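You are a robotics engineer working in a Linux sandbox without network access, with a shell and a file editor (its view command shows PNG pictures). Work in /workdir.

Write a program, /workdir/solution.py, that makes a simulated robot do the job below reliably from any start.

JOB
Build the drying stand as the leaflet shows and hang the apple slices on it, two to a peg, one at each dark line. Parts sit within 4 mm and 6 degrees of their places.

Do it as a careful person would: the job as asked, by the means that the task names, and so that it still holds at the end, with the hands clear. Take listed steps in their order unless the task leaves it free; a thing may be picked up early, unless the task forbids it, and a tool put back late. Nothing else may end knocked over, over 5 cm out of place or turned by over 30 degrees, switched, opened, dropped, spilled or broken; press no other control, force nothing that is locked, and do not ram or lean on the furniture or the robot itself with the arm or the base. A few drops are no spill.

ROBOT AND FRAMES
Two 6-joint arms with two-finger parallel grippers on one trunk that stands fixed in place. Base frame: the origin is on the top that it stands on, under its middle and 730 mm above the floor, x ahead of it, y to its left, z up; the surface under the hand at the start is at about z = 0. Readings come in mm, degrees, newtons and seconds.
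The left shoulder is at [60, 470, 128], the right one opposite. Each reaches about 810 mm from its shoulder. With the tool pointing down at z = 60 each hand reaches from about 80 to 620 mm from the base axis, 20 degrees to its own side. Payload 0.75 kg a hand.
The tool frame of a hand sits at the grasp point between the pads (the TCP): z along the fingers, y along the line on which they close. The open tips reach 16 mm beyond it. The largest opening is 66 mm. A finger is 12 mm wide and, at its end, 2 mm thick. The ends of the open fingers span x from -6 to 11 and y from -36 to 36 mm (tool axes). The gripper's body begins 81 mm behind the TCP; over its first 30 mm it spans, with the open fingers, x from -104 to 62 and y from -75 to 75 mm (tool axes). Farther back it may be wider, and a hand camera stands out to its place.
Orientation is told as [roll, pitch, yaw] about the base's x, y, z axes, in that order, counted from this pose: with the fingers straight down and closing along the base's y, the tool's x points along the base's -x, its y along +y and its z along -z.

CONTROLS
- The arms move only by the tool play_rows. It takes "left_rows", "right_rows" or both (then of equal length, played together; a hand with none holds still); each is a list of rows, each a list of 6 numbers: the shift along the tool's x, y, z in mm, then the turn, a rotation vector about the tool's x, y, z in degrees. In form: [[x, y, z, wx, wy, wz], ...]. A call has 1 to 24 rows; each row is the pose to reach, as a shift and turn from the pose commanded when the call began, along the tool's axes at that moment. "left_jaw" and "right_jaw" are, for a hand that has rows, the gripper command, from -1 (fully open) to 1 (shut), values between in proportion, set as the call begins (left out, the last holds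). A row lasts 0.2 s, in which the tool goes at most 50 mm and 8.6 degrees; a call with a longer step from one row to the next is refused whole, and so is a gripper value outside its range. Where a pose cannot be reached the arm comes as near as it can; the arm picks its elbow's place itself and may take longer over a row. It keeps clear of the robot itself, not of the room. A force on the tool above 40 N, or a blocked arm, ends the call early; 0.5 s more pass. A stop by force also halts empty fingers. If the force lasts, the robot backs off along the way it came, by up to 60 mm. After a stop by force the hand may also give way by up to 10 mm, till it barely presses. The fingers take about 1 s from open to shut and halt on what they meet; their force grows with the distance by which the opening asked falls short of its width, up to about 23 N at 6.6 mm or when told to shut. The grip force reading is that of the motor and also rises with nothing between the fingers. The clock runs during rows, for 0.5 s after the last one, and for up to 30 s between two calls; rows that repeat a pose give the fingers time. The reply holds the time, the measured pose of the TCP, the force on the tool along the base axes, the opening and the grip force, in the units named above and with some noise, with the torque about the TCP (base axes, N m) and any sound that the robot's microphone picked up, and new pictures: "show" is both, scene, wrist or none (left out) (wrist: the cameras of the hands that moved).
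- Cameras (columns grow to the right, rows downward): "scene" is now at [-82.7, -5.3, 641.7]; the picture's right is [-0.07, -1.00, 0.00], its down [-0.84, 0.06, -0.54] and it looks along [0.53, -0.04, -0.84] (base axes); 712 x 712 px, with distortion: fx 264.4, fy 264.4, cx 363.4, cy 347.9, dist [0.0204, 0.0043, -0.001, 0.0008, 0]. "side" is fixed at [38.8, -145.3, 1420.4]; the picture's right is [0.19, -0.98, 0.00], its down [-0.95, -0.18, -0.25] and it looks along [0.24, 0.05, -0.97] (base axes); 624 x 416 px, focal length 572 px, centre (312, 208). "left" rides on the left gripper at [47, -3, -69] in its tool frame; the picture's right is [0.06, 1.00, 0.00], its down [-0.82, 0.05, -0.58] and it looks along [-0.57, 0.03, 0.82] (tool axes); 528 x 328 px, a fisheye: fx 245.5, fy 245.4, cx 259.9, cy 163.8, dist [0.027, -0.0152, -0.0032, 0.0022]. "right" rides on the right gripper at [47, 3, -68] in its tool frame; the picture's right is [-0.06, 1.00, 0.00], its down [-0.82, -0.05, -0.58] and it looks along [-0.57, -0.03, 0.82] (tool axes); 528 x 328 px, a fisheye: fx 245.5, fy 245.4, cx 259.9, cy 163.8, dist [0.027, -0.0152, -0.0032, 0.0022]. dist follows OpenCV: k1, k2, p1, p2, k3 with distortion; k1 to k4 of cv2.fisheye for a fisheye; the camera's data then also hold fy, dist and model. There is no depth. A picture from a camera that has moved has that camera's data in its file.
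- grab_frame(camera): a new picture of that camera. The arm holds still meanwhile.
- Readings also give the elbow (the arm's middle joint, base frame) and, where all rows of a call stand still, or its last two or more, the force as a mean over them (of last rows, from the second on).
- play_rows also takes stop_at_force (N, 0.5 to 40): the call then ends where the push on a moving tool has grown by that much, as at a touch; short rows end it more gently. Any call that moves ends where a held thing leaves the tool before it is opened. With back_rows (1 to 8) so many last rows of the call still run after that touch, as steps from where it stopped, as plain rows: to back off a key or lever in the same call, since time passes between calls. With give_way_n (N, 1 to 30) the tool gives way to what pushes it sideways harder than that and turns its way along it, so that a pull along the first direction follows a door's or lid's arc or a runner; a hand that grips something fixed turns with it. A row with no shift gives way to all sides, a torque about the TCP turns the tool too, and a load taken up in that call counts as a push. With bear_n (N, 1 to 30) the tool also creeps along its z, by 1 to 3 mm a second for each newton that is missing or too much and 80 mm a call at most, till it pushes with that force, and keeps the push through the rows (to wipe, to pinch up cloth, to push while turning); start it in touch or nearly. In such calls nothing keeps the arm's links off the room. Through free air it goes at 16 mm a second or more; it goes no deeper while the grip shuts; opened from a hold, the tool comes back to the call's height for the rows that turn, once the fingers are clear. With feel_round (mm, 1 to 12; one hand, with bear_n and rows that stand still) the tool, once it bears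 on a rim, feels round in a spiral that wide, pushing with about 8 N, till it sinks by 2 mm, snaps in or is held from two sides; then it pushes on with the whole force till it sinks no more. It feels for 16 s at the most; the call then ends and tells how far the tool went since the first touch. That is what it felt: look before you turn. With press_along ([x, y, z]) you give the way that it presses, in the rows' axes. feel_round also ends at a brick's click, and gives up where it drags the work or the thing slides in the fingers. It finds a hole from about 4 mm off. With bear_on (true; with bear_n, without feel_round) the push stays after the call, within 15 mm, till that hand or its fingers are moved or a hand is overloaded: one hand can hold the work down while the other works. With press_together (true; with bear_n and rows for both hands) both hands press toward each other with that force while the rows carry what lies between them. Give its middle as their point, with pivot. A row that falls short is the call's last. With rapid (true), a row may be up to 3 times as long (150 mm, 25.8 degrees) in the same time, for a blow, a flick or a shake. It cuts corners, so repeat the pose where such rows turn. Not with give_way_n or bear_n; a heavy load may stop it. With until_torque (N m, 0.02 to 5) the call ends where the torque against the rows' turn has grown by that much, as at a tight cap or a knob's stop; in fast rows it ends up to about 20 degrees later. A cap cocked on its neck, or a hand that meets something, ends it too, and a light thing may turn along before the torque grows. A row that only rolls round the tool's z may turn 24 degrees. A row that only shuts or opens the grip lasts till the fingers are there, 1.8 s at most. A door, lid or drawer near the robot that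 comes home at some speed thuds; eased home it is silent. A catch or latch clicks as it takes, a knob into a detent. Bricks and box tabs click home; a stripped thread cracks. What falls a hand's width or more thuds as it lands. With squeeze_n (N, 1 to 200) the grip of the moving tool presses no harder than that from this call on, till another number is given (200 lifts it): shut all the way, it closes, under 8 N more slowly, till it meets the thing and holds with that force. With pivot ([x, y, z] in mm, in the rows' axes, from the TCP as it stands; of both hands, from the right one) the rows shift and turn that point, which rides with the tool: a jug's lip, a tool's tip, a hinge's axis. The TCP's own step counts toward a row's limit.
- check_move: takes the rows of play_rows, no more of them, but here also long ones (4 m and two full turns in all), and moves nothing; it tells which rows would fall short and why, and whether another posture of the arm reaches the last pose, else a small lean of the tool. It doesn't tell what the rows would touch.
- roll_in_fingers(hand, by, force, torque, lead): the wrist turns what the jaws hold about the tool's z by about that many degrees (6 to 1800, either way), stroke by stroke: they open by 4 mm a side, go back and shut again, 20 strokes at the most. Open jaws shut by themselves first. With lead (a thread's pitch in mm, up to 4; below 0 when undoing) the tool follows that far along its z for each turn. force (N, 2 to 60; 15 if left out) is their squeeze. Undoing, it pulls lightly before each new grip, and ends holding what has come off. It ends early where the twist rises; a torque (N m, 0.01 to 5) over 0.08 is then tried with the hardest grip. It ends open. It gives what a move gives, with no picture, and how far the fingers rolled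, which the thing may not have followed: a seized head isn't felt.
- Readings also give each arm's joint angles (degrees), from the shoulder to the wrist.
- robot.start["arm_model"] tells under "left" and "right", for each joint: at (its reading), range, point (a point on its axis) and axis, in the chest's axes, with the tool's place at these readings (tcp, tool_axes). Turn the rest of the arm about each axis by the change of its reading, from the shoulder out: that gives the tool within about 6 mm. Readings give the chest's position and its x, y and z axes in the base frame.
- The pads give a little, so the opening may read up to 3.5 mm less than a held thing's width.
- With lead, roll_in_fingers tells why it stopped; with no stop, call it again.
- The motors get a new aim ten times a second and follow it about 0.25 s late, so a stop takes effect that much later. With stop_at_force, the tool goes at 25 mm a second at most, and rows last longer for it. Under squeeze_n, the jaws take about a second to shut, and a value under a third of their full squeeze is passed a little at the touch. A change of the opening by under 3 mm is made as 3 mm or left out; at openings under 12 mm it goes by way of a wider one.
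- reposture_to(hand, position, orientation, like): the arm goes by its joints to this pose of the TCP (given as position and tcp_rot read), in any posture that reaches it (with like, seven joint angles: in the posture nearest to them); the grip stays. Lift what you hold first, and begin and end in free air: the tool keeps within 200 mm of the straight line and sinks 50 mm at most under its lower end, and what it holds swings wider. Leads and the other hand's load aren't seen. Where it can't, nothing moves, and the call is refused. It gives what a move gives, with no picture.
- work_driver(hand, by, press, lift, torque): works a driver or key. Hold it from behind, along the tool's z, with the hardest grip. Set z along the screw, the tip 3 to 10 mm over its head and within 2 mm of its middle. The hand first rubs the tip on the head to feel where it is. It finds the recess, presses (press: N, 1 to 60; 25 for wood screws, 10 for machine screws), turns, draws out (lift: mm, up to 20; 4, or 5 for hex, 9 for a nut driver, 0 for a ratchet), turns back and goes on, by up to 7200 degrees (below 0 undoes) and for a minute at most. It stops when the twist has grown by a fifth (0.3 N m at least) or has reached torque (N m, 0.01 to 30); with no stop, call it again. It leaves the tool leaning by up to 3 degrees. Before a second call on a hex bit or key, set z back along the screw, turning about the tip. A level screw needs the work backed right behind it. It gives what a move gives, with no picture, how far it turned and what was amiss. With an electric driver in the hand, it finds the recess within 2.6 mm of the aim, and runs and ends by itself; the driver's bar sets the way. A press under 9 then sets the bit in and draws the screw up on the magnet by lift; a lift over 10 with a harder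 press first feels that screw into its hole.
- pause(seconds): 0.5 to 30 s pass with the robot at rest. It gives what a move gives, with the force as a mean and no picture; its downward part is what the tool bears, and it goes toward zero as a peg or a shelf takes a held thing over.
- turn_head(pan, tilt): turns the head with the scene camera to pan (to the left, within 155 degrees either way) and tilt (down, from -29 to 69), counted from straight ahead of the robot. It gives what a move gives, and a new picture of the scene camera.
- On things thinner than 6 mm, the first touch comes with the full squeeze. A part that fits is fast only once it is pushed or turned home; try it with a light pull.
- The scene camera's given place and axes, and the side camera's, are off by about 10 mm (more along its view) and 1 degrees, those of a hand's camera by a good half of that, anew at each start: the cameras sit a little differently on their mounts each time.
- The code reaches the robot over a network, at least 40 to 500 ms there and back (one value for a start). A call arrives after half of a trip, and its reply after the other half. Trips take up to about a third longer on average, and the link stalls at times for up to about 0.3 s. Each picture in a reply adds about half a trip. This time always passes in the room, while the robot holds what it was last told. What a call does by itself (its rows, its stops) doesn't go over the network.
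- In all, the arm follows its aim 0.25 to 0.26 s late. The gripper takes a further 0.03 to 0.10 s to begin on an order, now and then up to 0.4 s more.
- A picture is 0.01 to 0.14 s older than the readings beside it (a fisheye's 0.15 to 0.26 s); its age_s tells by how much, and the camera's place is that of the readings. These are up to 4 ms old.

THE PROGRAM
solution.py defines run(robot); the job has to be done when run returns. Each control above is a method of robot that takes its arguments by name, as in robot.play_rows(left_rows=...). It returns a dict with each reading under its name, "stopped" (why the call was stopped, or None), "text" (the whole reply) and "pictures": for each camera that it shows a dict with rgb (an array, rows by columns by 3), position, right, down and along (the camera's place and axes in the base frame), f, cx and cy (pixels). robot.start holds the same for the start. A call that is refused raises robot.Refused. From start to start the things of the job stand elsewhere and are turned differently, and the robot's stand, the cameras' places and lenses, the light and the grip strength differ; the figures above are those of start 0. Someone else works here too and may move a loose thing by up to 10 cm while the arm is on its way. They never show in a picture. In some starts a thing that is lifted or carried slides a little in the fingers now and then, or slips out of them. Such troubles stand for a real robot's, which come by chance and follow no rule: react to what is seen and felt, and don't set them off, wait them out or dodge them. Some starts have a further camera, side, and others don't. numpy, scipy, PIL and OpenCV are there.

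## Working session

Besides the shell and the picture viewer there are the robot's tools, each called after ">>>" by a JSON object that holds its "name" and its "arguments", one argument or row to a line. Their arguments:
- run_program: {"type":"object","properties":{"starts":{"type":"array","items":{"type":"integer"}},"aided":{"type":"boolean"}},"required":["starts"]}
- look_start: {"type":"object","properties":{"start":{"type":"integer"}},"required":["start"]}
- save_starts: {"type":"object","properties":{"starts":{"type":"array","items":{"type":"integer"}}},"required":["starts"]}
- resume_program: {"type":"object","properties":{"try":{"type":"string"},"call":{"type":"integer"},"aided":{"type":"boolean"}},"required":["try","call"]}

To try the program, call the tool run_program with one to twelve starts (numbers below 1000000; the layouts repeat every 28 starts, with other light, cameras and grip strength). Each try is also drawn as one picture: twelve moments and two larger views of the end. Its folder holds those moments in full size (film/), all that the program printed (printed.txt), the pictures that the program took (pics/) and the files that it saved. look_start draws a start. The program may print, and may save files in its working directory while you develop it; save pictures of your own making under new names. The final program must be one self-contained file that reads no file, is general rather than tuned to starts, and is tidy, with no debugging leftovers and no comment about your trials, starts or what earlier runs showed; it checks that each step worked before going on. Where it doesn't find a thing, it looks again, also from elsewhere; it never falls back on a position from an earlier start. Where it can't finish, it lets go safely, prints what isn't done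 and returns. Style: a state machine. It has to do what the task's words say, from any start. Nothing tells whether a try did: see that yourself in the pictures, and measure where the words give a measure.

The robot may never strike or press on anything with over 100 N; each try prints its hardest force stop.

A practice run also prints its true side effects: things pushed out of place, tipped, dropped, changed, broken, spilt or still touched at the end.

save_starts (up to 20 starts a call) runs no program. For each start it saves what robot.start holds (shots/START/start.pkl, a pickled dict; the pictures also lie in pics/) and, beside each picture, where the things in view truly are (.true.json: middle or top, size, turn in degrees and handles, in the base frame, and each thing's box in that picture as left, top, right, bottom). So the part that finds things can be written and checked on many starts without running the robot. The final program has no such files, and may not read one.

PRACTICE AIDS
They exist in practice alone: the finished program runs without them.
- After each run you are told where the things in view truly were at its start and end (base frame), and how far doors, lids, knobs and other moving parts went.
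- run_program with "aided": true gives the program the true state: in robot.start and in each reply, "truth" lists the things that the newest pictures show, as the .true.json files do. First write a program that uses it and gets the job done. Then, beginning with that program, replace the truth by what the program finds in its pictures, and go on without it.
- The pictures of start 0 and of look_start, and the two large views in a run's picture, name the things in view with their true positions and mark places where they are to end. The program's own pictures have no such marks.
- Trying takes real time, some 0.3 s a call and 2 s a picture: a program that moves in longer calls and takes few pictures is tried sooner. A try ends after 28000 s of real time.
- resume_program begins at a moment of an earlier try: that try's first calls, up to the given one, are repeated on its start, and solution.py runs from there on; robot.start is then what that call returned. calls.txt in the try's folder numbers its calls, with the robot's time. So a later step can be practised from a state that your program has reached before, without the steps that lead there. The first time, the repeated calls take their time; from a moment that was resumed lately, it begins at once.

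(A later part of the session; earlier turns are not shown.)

```bash
cd /workdir; ls; wc -l src/* solution.py; du -sh runs; ls runs | tail -30
```

```text
__pycache__
dev
mont.py
pics
runs
shots
solution.py
src
src_ctx10
src_ctx11
src_ctx12
src_ctx13
src_ctx4
src_ctx5
src_ctx6
src_ctx7
src_ctx8
src_ctx9
start0
v
      0 src/__pycache__
    165 src/a_geometry.py
    321 src/b_shapes.py
    224 src/c_vision.py
    211 src/d_world.py
    179 src/e_search.py
    104 src/f_plan.py
    168 src/g_arms.py
    244 src/h_grips.py
    726 src/i_job.py
   2342 solution.py
   4684 total
4.9G	runs
039_start171
039_start172
039_start173
039_start174
039_start175
039_start176
040_start169
040_start177
040_start178
040_start179
040_start180
040_start181
040_start182
040_start183
040_start184
040_start185
040_start186
040_start187
041_start0
041_start10
041_start13
041_start14
041_start15
041_start2
041_start20
041_start24
041_start3
041_start5
041_start7
041_start9wc: src/__pycache__: Is a directory
```

```bash
cd /workdir; cat src/i_job.py
```

```text
from h_grips import *

# ---------------------------------------------------------------- the job

PARKED = {hand: shift(290, SHOULDER[hand][Y], 320) @ TOOL_DOWN for hand in HANDS}
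GAZES = [dict(pan=pan, tilt=tilt) for pan, tilt in ((0, 63), (-18, 57), (18, 57), (0, 50))]
SQUEEZE = {"mast": 200, "bar": 200, "peg": 200, "slice": 5}
FOUND_YAWS = {"foot": (0, 180), "rack": (0, 90), "rest": (0, 180), "bar": (0,), "mast": range(0, 180, 30)}
STORED = {"rest": {f"peg{i}": shift(x, 55.4, 27.4) for i, x in enumerate(REST_SLOTS)},
          "rack": {f"slice{i}": shift(x, y, 37.9) for i, (x, y) in enumerate(RACK_SLOTS)}}
STORED_PLAY = {"rest": spread((1.5, 3, 0.3), (0.2, 0.01, 1.2)), "rack": spread((1, 1, 0.3), (2, 0.01, 1))}
SEATED_PLAY = {"mast": spread((0.3, 0.3, 1), (0.7, 0.7, 0.8)), "bar": spread((0.4, 0.3, 0.5), (0.8, 1, 1)),
               "peg": spread((0.2, 1, 0.2), (1.3, 0.01, 1.3)), "slice": spread((0.7, 2, 0.4), (2, 0.01, 2))}
TIPS = {"mast": (0, 0, 0), "bar": (0, 0, -15), "peg": (0, TENON, 0), "slice": (0, 0, 0)}
GRIP_PLAY = spread((1.5, 0.4, 1.5), (1.5, 3, 1.5))
SURE, CERTAIN = 0.75, 0.85
# The support that the two ends of its peel give to a held slice, whose other edges are faint in the shade.
PEEL_CREDIT = 0.33
HOME = 1.2
STROKES = {"mast": 13, "bar": 13, "peg": 8, "slice": 11}
# A part that is in by CAUGHT may be stuck. One that is well in will stay or sink home, and is never pulled at.
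CAUGHT, WELL_IN = 3, {"mast": 13, "bar": 13, "peg": 9, "slice": np.inf}
# How far toward the hand's camera a part is aimed at each try, as that camera judges range least well.
AIM_OFFSETS = (0.5, 1.6, -0.4, 2.8, -1.6, 0.8, 4, -2.8)
PLACED = (4, 6)
WELL_PLACED = collections.defaultdict(lambda: (3, 5), peg=(2.2, 5))

State = enum.Enum("State", "PREPARE SURVEY TOUR CHOOSE PICK DECIDE HAND_OVER BRING LINE_UP THREAD PUSH WITHDRAW "
                           "RELEASE CHECK ADJUST SEEK PUT_DOWN INSPECT RECOVER GIVE_UP FINISH DONE")
MOST_VISITS = collections.defaultdict(lambda: 60, {State.RECOVER: 10, State.WITHDRAW: 16, State.HAND_OVER: 8,
                                                   State.GIVE_UP: 3, State.FINISH: 2})
WAYS_OUT = {State.GIVE_UP: State.FINISH, State.FINISH: State.DONE}
MOST_ADJUSTMENTS = 3


def lying_doubt(seat, shifts, degrees):
    """The covariance, in its own frame, of a thing that lies flat and may be shifted and turned so much."""
    into = adjoint(frame(seat[:3, :3].T))
    return into @ spread((shifts, shifts, 0.1), (0.05, 0.05, degrees)) @ into.T


def around(point, doubt):
    """A covariance that is told about a thing's point, in the thing's own frame."""
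    return adjoint(shift(*point)) @ doubt @ adjoint(shift(*point)).T


def remoteness(pose):
    return np.linalg.norm(pose[:3, 3] - SHOULDER["right"])


class Job:
    """The state machine; each state is the method of its name and returns the next state."""

    def __init__(self, robot):
        self.world = World()
        self.body = Body(robot, self.world)
        self.state, self.failed, self.visits = State.PREPARE, None, collections.Counter()
        self.order, self.filled = list(PLACES), {"ground": "foot"}
        self.misses = collections.defaultdict(collections.Counter)
        self.unchecked, self.lost, self.faulty, self.inspected = [], [], {}, False
        self.goal = self.part = self.origin = self.plan = self.picture = None
        self.hand, self.grip, self.offset = None, None, np.zeros(3)
        self.engaged, self.seen_in, self.stalls = False, 0, 0

    def step(self):
        """Runs the current state. Trouble leads to recovery, and too many tries at one place to giving up."""
        self.visits[self.goal, self.state] += 1
        if self.visits[self.goal, self.state] > MOST_VISITS[self.state]:
            self.state = WAYS_OUT.get(self.state, State.GIVE_UP)
            return
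        try:
            self.state = getattr(self, self.state.name.lower())()
        except (Trouble, self.body.robot.Refused, ValueError, LookupError, cv2.error) as trouble:
            print(f"Trouble in {self.state.name}: {trouble}")
            self.failed = self.state
            self.state = self.state if self.state in WAYS_OUT else State.RECOVER

    def undone(self):
        return [goal for goal in self.order if goal not in self.filled or goal in self.unchecked or self.faulty.get(goal)]

    # ------------------------------------------------------------ seeing

    @property
    def place(self):
        return PLACES[self.goal]

    @property
    def base(self):
        return self.filled[self.place.on]

    def root(self, name):
        return name if self.world.parent[name] in (None, *HANDS) else self.root(self.world.parent[name])

    def unsettle(self, name, share=1):
        """Allows for a thing's having moved: within its play, or a little in the fingers or on the table."""
        world = self.world
        if world.parent[name] in HANDS:
            into = adjoint(inverse(world.seat[name]))
            doubt = into @ GRIP_PLAY @ into.T
        elif world.parent[name] is None:
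            doubt = lying_doubt(world.seat[name], 2, 0.7 + 100 / SHAPES[kind_of(name)].size)
        else:
            doubt = SEATED_PLAY[kind_of(name)]
        world.loosen(name, doubt * share ** 2)

    def shake(self, name, share=1):
        for member in self.world.family(self.root(name)):
            self.unsettle(member, share)

    def look(self, hand, *names):
        """The supports for these things, and for all that is joined to them, in a new picture of the hand's camera."""
        self.picture = self.body.picture(hand + " camera")
        return {member: share for name in names for member, share in self.fit(hand + " camera", name).items()}

    def fit(self, camera, name):
        """Matches a thing where it should be and then, till it shows well, allows for more and more play."""
        world, slide = self.world, None
        edge_on = kind_of(name) == "slice" and world.parent[name] in HANDS
        if edge_on:
            slide = slice_slide(self.picture, inverse(world.pose(camera)) @ world.pose(name))
        if slide is not None:
            world.seat[name] = world.seat[name] @ shift(*slide)
            self.unsettle(name, slide.any())
        start, best = world.state(), (-1, None, {})
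        for share in (0, 1) if edge_on else (0, 1, 3):
            world.restore(start)
            self.shake(name, share)
            found = world.match(camera, self.picture, world.family(self.root(name)))
            if slide is not None:
                found[name] = found.get(name, 0) + PEEL_CREDIT
            merit = self.evidence(name, found, name != self.part) - 0.06 * share
            best = max(best, (merit, world.state(), found), key=lambda entry: entry[0])
            if best[0] >= SURE:
                break
        world.restore(best[1])
        return best[2]

    def expect(self, hand, *names):
        """Raises trouble unless each thing shows where it should; for one out of view, what it stands on must."""
        support = self.look(hand, *names)
        for name in names:
            if self.evidence(name, support, name != self.part) < IN_PLACE:
                raise Trouble(f"the {name} is not where it should be")

    def evidence(self, name, support, indirect=True):
        """The support for a thing; if it is out of view and that will do, for the nearest thing that bears it."""
        if name in support or not indirect:
            return support.get(name, 0)
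        return self.evidence(self.world.parent[name], support) if self.world.parent[name] else SURE

    def borne_out(self, name, support):
        """The best support for a part or for anything that it bears, which could not be there without it."""
        return max(support.get(member, 0) for member in self.world.family(name))

    def find_socket(self, camera, picture):
        """Matches the bare foot, turned round if that fits clearly better: only its socket tells the two ways apart."""
        world = self.world
        support = world.match(camera, picture, ["foot"]).get("foot", 0)
        for _ in range(2):
            kept, needed = world.state(), max(support + 0.08, SURE)
            world.turn_round("foot")
            support = world.match(camera, picture, ["foot"]).get("foot", 0)
            if support < needed:
                world.restore(kept)
                break

    def fit_leaflet(self, camera, picture, doubt):
        """Fits the leaflet, whose shape is known too roughly for the cameras to learn from it."""
        seat = self.world.seat["leaflet"]
        self.world.put("leaflet", None, seat, lying_doubt(seat, doubt, doubt / 6))
        self.recall("leaflet", picture, self.world.pose(camera))

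    def recall(self, name, picture, eye):
        """The support for a thing in a picture that was taken from this pose."""
        self.world.put("memory", None, eye, spread(1, 0.2))
        return self.world.match("memory", picture, [name], 0.4).get(name, 0)

    def views(self, point, distance, sides):
        """Brings a free hand's camera to look at a point from each side in turn, and yields that hand."""
        hands = sorted({*HANDS} - {self.hand}, key=lambda hand: np.linalg.norm(point - SHOULDER[hand]))
        for side in sides:
            for farther, hand in itertools.product((1, 1.3, 1.7), hands):
                if self.world.opening[hand] < OPEN - 6:
                    self.body.grip(hand, OPEN)
                tool = plan_view(self.world, hand, point, distance * farther, side)
                if tool is not None:
                    self.park(OTHER[hand])
                    self.body.travel(hand, tool)
                    yield hand
                    break

    def misplaced(self, goal, limits=None):
        limits = limits or WELL_PLACED[PLACES[goal].kind]
        distance, angle = gap(PLACES[goal].seat, self.world.seat[self.filled[goal]])
        return distance > limits[0] or angle > limits[1]

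    def locate(self, hand):
        """The support for the part on its base: at its seat or, if that fits clearly better, along the way in."""
        world, place = self.world, self.place
        support = self.borne_out(self.part, self.look(hand, self.part))
        if support < CERTAIN and not world.children(self.part):
            start = world.state()
            outs = (4, 8, 12, 17) if place.kind != "slice" else (-8, -4, 4, 8) if support >= IN_PLACE else range(-34, 35, 5)
            seats = [shift(*place.out * out) @ place.seat for out in outs]
            other = world.choose(hand + " camera", self.picture, self.part, self.base, seats, SEATED_PLAY[place.kind])
            if other.get(self.part, 0) > min(CERTAIN, max(support + 0.25, IN_PLACE)) and other[self.part] > support + 0.1:
                return other[self.part]
            world.restore(start)
        return support

    def lose(self, name):
        """Notes that a part, and all that it bore, has to be sought."""
        world = self.world
        for member in world.family(name):
            if world.parent[member] not in STORED:
                world.put(member, None, world.pose(member), spread(1, 1))
            self.filled = {goal: part for goal, part in self.filled.items() if part != member}
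            self.lost += [member] * (member not in self.lost)
        self.unchecked = [goal for goal in self.unchecked if goal in self.filled]

    # ------------------------------------------------------------ moving

    def park(self, hand):
        if gap(self.world.pose(hand), PARKED[hand])[0] > 40:
            self.body.travel(hand, PARKED[hand])

    def take(self):
        """Comes up to the part, looking on the way, and shuts the fingers on it. Tells what it sat on, and how."""
        world, body, name, hand, grip = self.world, self.body, self.part, self.plan.hand, self.plan.grip
        hold = self.plan.copy @ grip.pose
        body.grip(hand, grip.opening)
        body.travel(hand, world.pose(name) @ hold @ shift(z=-60))
        self.expect(hand, name)
        body.slide(hand, world.pose(name) @ hold @ shift(z=-25))
        self.expect(hand, name)
        body.slide(hand, world.pose(name) @ hold @ shift(z=-8))
        body.settle(hand, world.pose(name) @ hold, within=(1.5, 1, 1.5))
        body.relax(hand)
        if not self.holds(hand, grip):
            raise Trouble(f"the fingers missed the {name}")
        self.shake(name, 0.5)
        origin = world.parent[name], world.seat[name]
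        world.put(name, hand, inverse(grip.pose), np.zeros((6, 6)))
        self.unsettle(name)
        self.hand, self.grip, self.offset, self.inspected = hand, grip, np.zeros(3), False
        return origin

    def holds(self, hand, grip):
        """Shuts the fingers and tells whether they stop at the part's width."""
        for _ in range(2):
            self.body.grip(hand, 0, SQUEEZE[kind_of(self.part)])
        return -4 < self.world.opening[hand] - grip.width < 3

    def let_go(self, parent, seat, doubt):
        """Opens the fingers, takes it that the part now sits so, and backs off."""
        hand = self.hand
        self.body.relax(hand)
        self.body.grip(hand, self.grip.opening)
        self.world.put(self.part, parent, seat, doubt)
        self.hand, self.engaged = None, False
        self.body.slide(hand, self.world.pose(hand) @ shift(z=-60))

    def way_on(self):
        """The best plan for the held part, as it now sits in the fingers."""
        world, misses = self.world, self.misses[self.goal]
        self.grip = self.grip._replace(pose=inverse(world.seat[self.part]))
        return plan_putting(world, self.hand, self.part, self.grip, self.place, world.pose(self.base), misses)

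    def aim(self, out):
        """The tool pose that holds the part so far out from its seat."""
        return (self.world.pose(self.base) @ shift(*self.offset) @ way_in(self.place, self.plan.copy, self.plan.slant, out)
                @ inverse(self.world.seat[self.part]))

    def from_seat(self, name):
        """Where something is from the place's seat: how far out along the way in, and its offset across that."""
        offset = (inverse(self.world.pose(self.base)) @ self.world.pose(name) - self.place.seat)[:3, 3]
        return offset @ self.place.out, offset - self.place.out * (offset @ self.place.out)

    def tip(self):
        """The end of the held part that meets the place first, in the tool's frame and with the place's axes."""
        return self.world.seat[self.part] @ inverse(self.plan.copy) @ shift(*TIPS[self.place.kind])

    def creep(self, out):
        """Brings the part on to so far out, and tells by how much its tip is then off the way in."""
        along, tool, tip = abs(self.place.out), self.aim(out), self.tip()
        self.body.creep(self.hand, tool, tip, np.r_[0.15 + 0.85 * along, (0.7 + along) * DEG])
        return np.linalg.norm((inverse(tool @ tip) @ self.world.pose(self.hand) @ tip)[:3, 3] * (1 - along))

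    def note_miss(self):
        self.misses[self.goal].update([self.hand, (self.hand, self.grip.sort)])
< truncated lines 291-438 >
...wn."""
        self.plan = self.way_on()
        if np.isinf(self.plan.cost):
            return State.PUT_DOWN
        return State.BRING if self.plan.hand == self.hand else State.HAND_OVER

    def hand_over(self):
        """Holds the part out before the trunk, where the other hand takes it."""
        world, body, giver, held = self.world, self.body, self.hand, self.grip
        meeting = plan_meeting(world, giver, self.part, held, self.plan.grip)
        if meeting is None:
            return State.PUT_DOWN
        body.travel(giver, meeting[0])
        body.relax(giver)
        self.unsettle(self.part, 0.5)
        self.expect(giver, self.part)
        self.plan = self.plan._replace(copy=meeting[1])
        self.take()
        body.grip(giver, held.opening)
        body.slide(giver, world.pose(giver) @ shift(z=-60))
        self.park(giver)
        self.expect(self.hand, self.part)
        return State.DECIDE

    def bring(self):
        """Carries the part to just before its place, and checks that both are as expected."""
        self.body.travel(self.hand, self.aim(self.place.depth + STAND_OFF[self.plan.slant]))
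        self.unsettle(self.part, 0.5 if self.place.kind == "slice" else 1)
        self.expect(self.hand, self.base, self.part)
        return State.LINE_UP

    def line_up(self):
        """Comes up to the place from straight ahead, so that no joint has to turn back at the last."""
        body, hand, depth = self.body, self.hand, self.place.depth
        toward_camera = unit(self.from_seat(hand + " camera")[1])
        self.offset = toward_camera * AIM_OFFSETS[self.misses[self.goal][hand] % len(AIM_OFFSETS)]
        body.slide(hand, self.aim(depth + 14))
        self.unsettle(self.part, 0.2)
        self.expect(hand, self.base, self.part)
        body.slide(hand, self.aim(depth + 7), free=False)
        self.creep(depth + 5)
        self.unsettle(self.part, 0.2)
        self.expect(hand, self.base, self.part)
        for out in (3, 2, 1):
            if self.creep(depth + out) < (1.5 if self.place.kind == "slice" else 0.7):
                break
        return self.engage(depth)

    def thread(self):
        """Leads a slice just over the end of its peg and, once it is seen to be on, along to its line."""
        self.offset, just_on = np.zeros(3), self.place.depth - STROKES["slice"]
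        if self.from_seat(self.part)[0] > just_on:
            self.body.slide(self.hand, self.aim(just_on), 5)
            if self.gauge() > just_on + 5.5:
                return State.WITHDRAW
        self.body.slide(self.hand, self.aim(6), 8)
        self.shake(self.base)
        self.expect(self.hand, self.base)
        self.body.settle(self.hand, self.aim(0), self.tip(), 1.3 + abs(self.place.out))
        return State.RELEASE

    def push(self):
        """Makes one stroke, short enough not to tip the stand, and looks how far the part got."""
        place, (before, _) = self.place, self.from_seat(self.part)
        target = max(min(before, place.depth + 1) - STROKES[place.kind], -3)
        tool = self.aim(target)
        if before > place.depth - 1 and not self.stalls:
            self.creep(target)
        else:
            self.body.slide(self.hand, tool, 3, False)
        after, stalled = self.gauge(), max(target + 4.5, 3)
        if stalled < after < place.depth + (0.3 if place.kind == "peg" else 4):
            self.wiggle(tool)
            after = self.gauge()
        self.stalls = self.stalls + 1 if after > min(stalled, before - 1) else 0
        if after < (3 if self.stalls else HOME):
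            return State.RELEASE
        if self.stalls < 2 and after < place.depth - 0.3:
            return State.PUSH
        return State.WITHDRAW

    def withdraw(self):
        """Draws the part straight back for a new try, but lets go of one that is well in or that doesn't come free."""
        world, body, hand, place = self.world, self.body, self.hand, self.place
        if self.seen_in > (CAUGHT if self.failed is State.WITHDRAW else WELL_IN[place.kind]):
            return State.RELEASE
        self.engaged, self.failed = self.seen_in > CAUGHT, None
        way = world.pose(self.base)[:3, :3] @ place.out
        body.relax(hand)
        body.slide(hand, shift(*way * max(place.depth + 8 - self.from_seat(self.part)[0], 8)) @ world.pose(hand), 5, False)
        self.engaged &= place.kind == "peg"
        self.note_miss()
        out = self.gauge()
        if self.seen_in > CAUGHT:
            return self.engage(out)
        self.engaged = False
        body.slide(hand, shift(*way * max(place.depth + STAND_OFF[self.plan.slant] - out, 5)) @ world.pose(hand))
        return State.LINE_UP if self.way_on().hand == hand else State.DECIDE

    def release(self):
        """Lets go, a slice only once it rests on its peg, and looks whether the part sits at its place."""
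        hand, place, (out, _) = self.hand, self.place, self.from_seat(self.part)
        if place.kind == "slice" and self.failed is not State.RELEASE:
            self.body.slide(hand, shift(z=-HANG) @ self.world.true_tool(hand, self.body.drives[hand].aim), 4)
        self.filled[self.goal], self.failed = self.part, None
        self.unchecked.append(self.goal)
        self.shake(self.base)
        self.let_go(self.base, shift(*place.out * out * (place.out[Z] == 0)) @ place.seat,
                    SEATED_PLAY[place.kind] + spread(out * place.out[Z] * UP, 0))
        if self.locate(hand) >= IN_PLACE and not self.misplaced(self.goal):
            self.unchecked.pop()
        return State.CHOOSE

    def check(self):
        """Looks from other sides at a part that did not show at its place."""
        world, self.goal = self.world, self.unchecked[0]
        self.part, pose = self.filled[self.goal], world.pose(self.base) @ self.place.seat
        middle, sightings, faults = carry(pose, [SHAPES[self.place.kind].middle])[0], [], []
        sides = [pose[:3, :3] @ side for side in ((0.8, -0.5, 1), (-0.8, -0.5, 1), (0, -0.2, 1))]
        for hand in self.views(middle, 190, sides):
            world.put(self.part, self.base, self.place.seat, SEATED_PLAY[self.place.kind] * 2)
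            support = self.locate(hand)
            if support >= IN_PLACE:
                sightings.append((support, self.misplaced(self.goal), world.seat[self.part]))
                faults.append(self.misplaced(self.goal, PLACED))
                if support >= CERTAIN and not sightings[-1][1]:
                    break
        if not sightings and self.failed is not State.CHECK:
            raise Trouble(f"the {self.part} doesn't show at its place")
        self.unchecked.pop(0)
        if not sightings:
            self.lose(self.part)
            return State.CHOOSE
        _, misplaced, seat = max(sightings, key=lambda sighting: sighting[0] - 0.08 * sighting[1])
        world.put(self.part, self.base, seat, SEATED_PLAY[self.place.kind])
        self.faulty[self.goal] = misplaced and np.mean(faults) > 0.5
        mendable = not world.children(self.part) and self.visits[self.goal, State.ADJUST] < MOST_ADJUSTMENTS
        return State.ADJUST if misplaced and mendable else State.CHOOSE

    def adjust(self):
        """Takes a part again where it sits, to bring it right home."""
        self.plan = plan_retaking(self.world, self.part, self.place, self.world.pose(self.base))
        if np.isinf(self.plan.cost):
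            return State.CHOOSE
        self.unchecked.append(self.goal)
        self.park(OTHER[self.plan.hand])
        self.take()
        del self.filled[self.unchecked.pop()]
        state = self.engage(self.from_seat(self.part)[0])
        self.gauge()
        return state

    def inspect(self):
        """Looks the whole stand over; parts that don't show at their places get a closer check."""
        pose, seen = self.world.pose("bar"), set()
        for hand in self.views(carry(pose, [(0, -60, 0)])[0], 280, [pose[:3, :3] @ (x, -0.5, 1) for x in (-0.5, 0.5)]):
            self.shake("bar", 0.5)
            support = self.look(hand, "bar")
            seen |= {name for name in self.filled.values()
                     if self.borne_out(name, support) >= (IN_PLACE if self.world.children(name) else SURE)}
        self.unchecked = [goal for goal in self.order
                          if goal in self.filled and (self.filled[goal] not in seen or self.misplaced(goal))]
        self.faulty, self.inspected = {}, True
        return State.CHOOSE

    # ------------------------------------------------------------ states: when something has gone wrong

    def recover(self):
        """Finds out what the fingers still hold, and gets both hands clear."""
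        world, body = self.world, self.body
        for hand in HANDS:
            body.relax(hand)
        if self.hand and not self.holds(self.hand, self.grip):
            pose = world.pose(self.part)
            height = (world.pose(self.origin[0]) @ self.origin[1])[Z, 3]
            world.put(self.part, None, shift(z=height - pose[Z, 3]) @ pose, spread(1, 1))
            self.hand, self.engaged = None, False
        if self.engaged:
            return State.RELEASE if self.failed is State.RELEASE else State.WITHDRAW
        if self.failed in (State.SURVEY, State.SEEK):
            body.robot.turn_head(**GAZES[self.visits[self.goal, State.RECOVER] % len(GAZES)])
        if self.hand and self.failed in (State.BRING, State.LINE_UP):
            self.note_miss()
        if not self.hand and self.part and self.part not in self.filled.values():
            self.lose(self.part)
        for hand in sorted(HANDS, key=lambda hand: hand == self.hand):
            if hand != self.hand:
                body.grip(hand, min(max(world.opening[hand], 16) + 8, OPEN))
                if Space(world, hand, world.opening[hand]).clearance(solve(hand, world.pose(hand))) < TRAVEL_MARGIN:
                    body.slide(hand, world.pose(hand) @ shift(z=-50))
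            self.park(hand)
        if self.hand:
            self.unsettle(self.part, 2)
            if self.look(self.hand, self.part).get(self.part, 0) < IN_PLACE:
                return State.PUT_DOWN
            if self.visits[self.goal, State.RECOVER] % 3 == 0:
                self.unchecked += [self.place.on] * (self.place.on in PLACES)
                return State.PUT_DOWN
        return State.SURVEY

    def seek(self):
        """Looks from three sides for a lost part: where it was last, then wherever the head sees its like."""
        world, name = self.world, self.lost[0]
        kind, known = kind_of(name), [other for other in world.things() if other not in self.lost]
        for hand in HANDS:
            self.park(hand)
        overview = Search(self.body.picture("scene"), world.pose("scene"))
        overview.blank_for(kind, world, known)
        for guess in [world.pose(name)] + find([overview], kind, resting(kind), 2)[:4]:
            spot, searches = carry(guess, [SHAPES[kind].middle])[0] * (1, 1, 0) + 30 * UP, []
            sides = (turn(Z, RANDOM.uniform(0, 2) + np.array([0, 2.1, 4.2])) @ (0.6, 0, 1, 0))[:, :3]
            for hand in self.views(spot, 190 + 1.3 * SHAPES[kind].size, sides):
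                if self.look(hand, *STORED, "foot").get(name, 0) >= SURE:
                    self.lost.remove(name)
                    return State.CHOOSE
                searches.append(Search(self.picture, world.pose(hand + " camera")))
                searches[-1].blank_for(kind, world, known)
            if len(searches) > 1 and self.identify(name, searches, spot):
                self.lost.remove(name)
                return State.CHOOSE
        raise Trouble(f"the {name} is nowhere to be seen")

    def identify(self, name, searches, near):
        """Fits a part at each likely pose, and keeps the best if two of the pictures bear it out."""
        world, kind = self.world, kind_of(name)
        shape, known = SHAPES[kind], [other for other in world.things() if other not in self.lost]
        start, best = world.state(), (IN_PLACE + 0.05, None)

        def likely(pose):
            return world.has_room(kind, pose, known) and sum(search.has_colour(shape, pose) for search in searches) > 1

        for loose in (0, 1):
            poses = [*filter(likely, find(searches, kind, resting(kind), 8, loose, near))]
            for pose, flip in itertools.product(poses[:6], FLIPS[kind]):
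                world.restore(start)
                doubt = spread(3, 4) if loose else lying_doubt(pose @ flip, 2, 3)
                doubt = doubt + spread(0.04 * np.ptp(shape.bounds, axis=0), 0.3)
                world.put(name, None, pose @ flip, around(shape.middle, doubt))
                supports = [self.recall(name, search.picture, search.eye) for search in searches * 2][len(searches):]
                if likely(world.seat[name]):
                    best = max(best, (np.mean(sorted(supports)[-2:]), world.seat[name]), key=lambda entry: entry[0])
        world.restore(start)
        if best[1] is not None:
            world.put(name, None, best[1], around(shape.middle, spread(2, 2)))
        return best[1] is not None

    def put_down(self):
        """Sets the held part down to be taken anew: where it came from or, if that doesn't show, on a free spot."""
        world, body, hand = self.world, self.body, self.hand
        home = world.pose(self.origin[0]) @ self.origin[1]
        for homes in ([home], []):
            pose = plan_laying(world, hand, self.part, self.grip, homes)
            if pose is None:
                raise Trouble(f"there is no place to put the {self.part} down")
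            parent = self.origin[0] if self.origin[0] in STORED and gap(pose, home)[0] < 1 else None
            seat = inverse(world.pose(parent)) @ pose
            body.travel(hand, shift(z=LIFT) @ pose @ inverse(world.seat[self.part]))
            if not parent or max(self.look(hand, parent).values(), default=SURE) >= IN_PLACE:
                break
        tool = world.pose(parent) @ seat @ inverse(world.seat[self.part])
        body.settle(hand, shift(z=24) @ tool)
        body.slide(hand, tool, 4)
        self.let_go(parent, seat, STORED_PLAY.get(parent, spread(1, 1)))
        self.lose(self.part)
        return State.CHOOSE

    def give_up(self):
        """Leaves the held part in its place if it is well in, and otherwise puts it down."""
        if self.engaged and self.failed is not State.GIVE_UP:
            self.withdraw()
        if self.engaged:
            self.release()
        if self.hand:
            self.put_down()
        return State.FINISH

    def finish(self):
        """Takes the hands clear of the stand."""
        for hand in {*HANDS} - {self.hand}:
            self.park(hand)
        return State.DONE


def run(robot):
    job = Job(robot)
    while job.state is not State.DONE:
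        job.step()
    undone = job.undone()
    print("Not done: " + ", ".join(undone) if undone else "The stand is built and all slices hang at their lines.")
```

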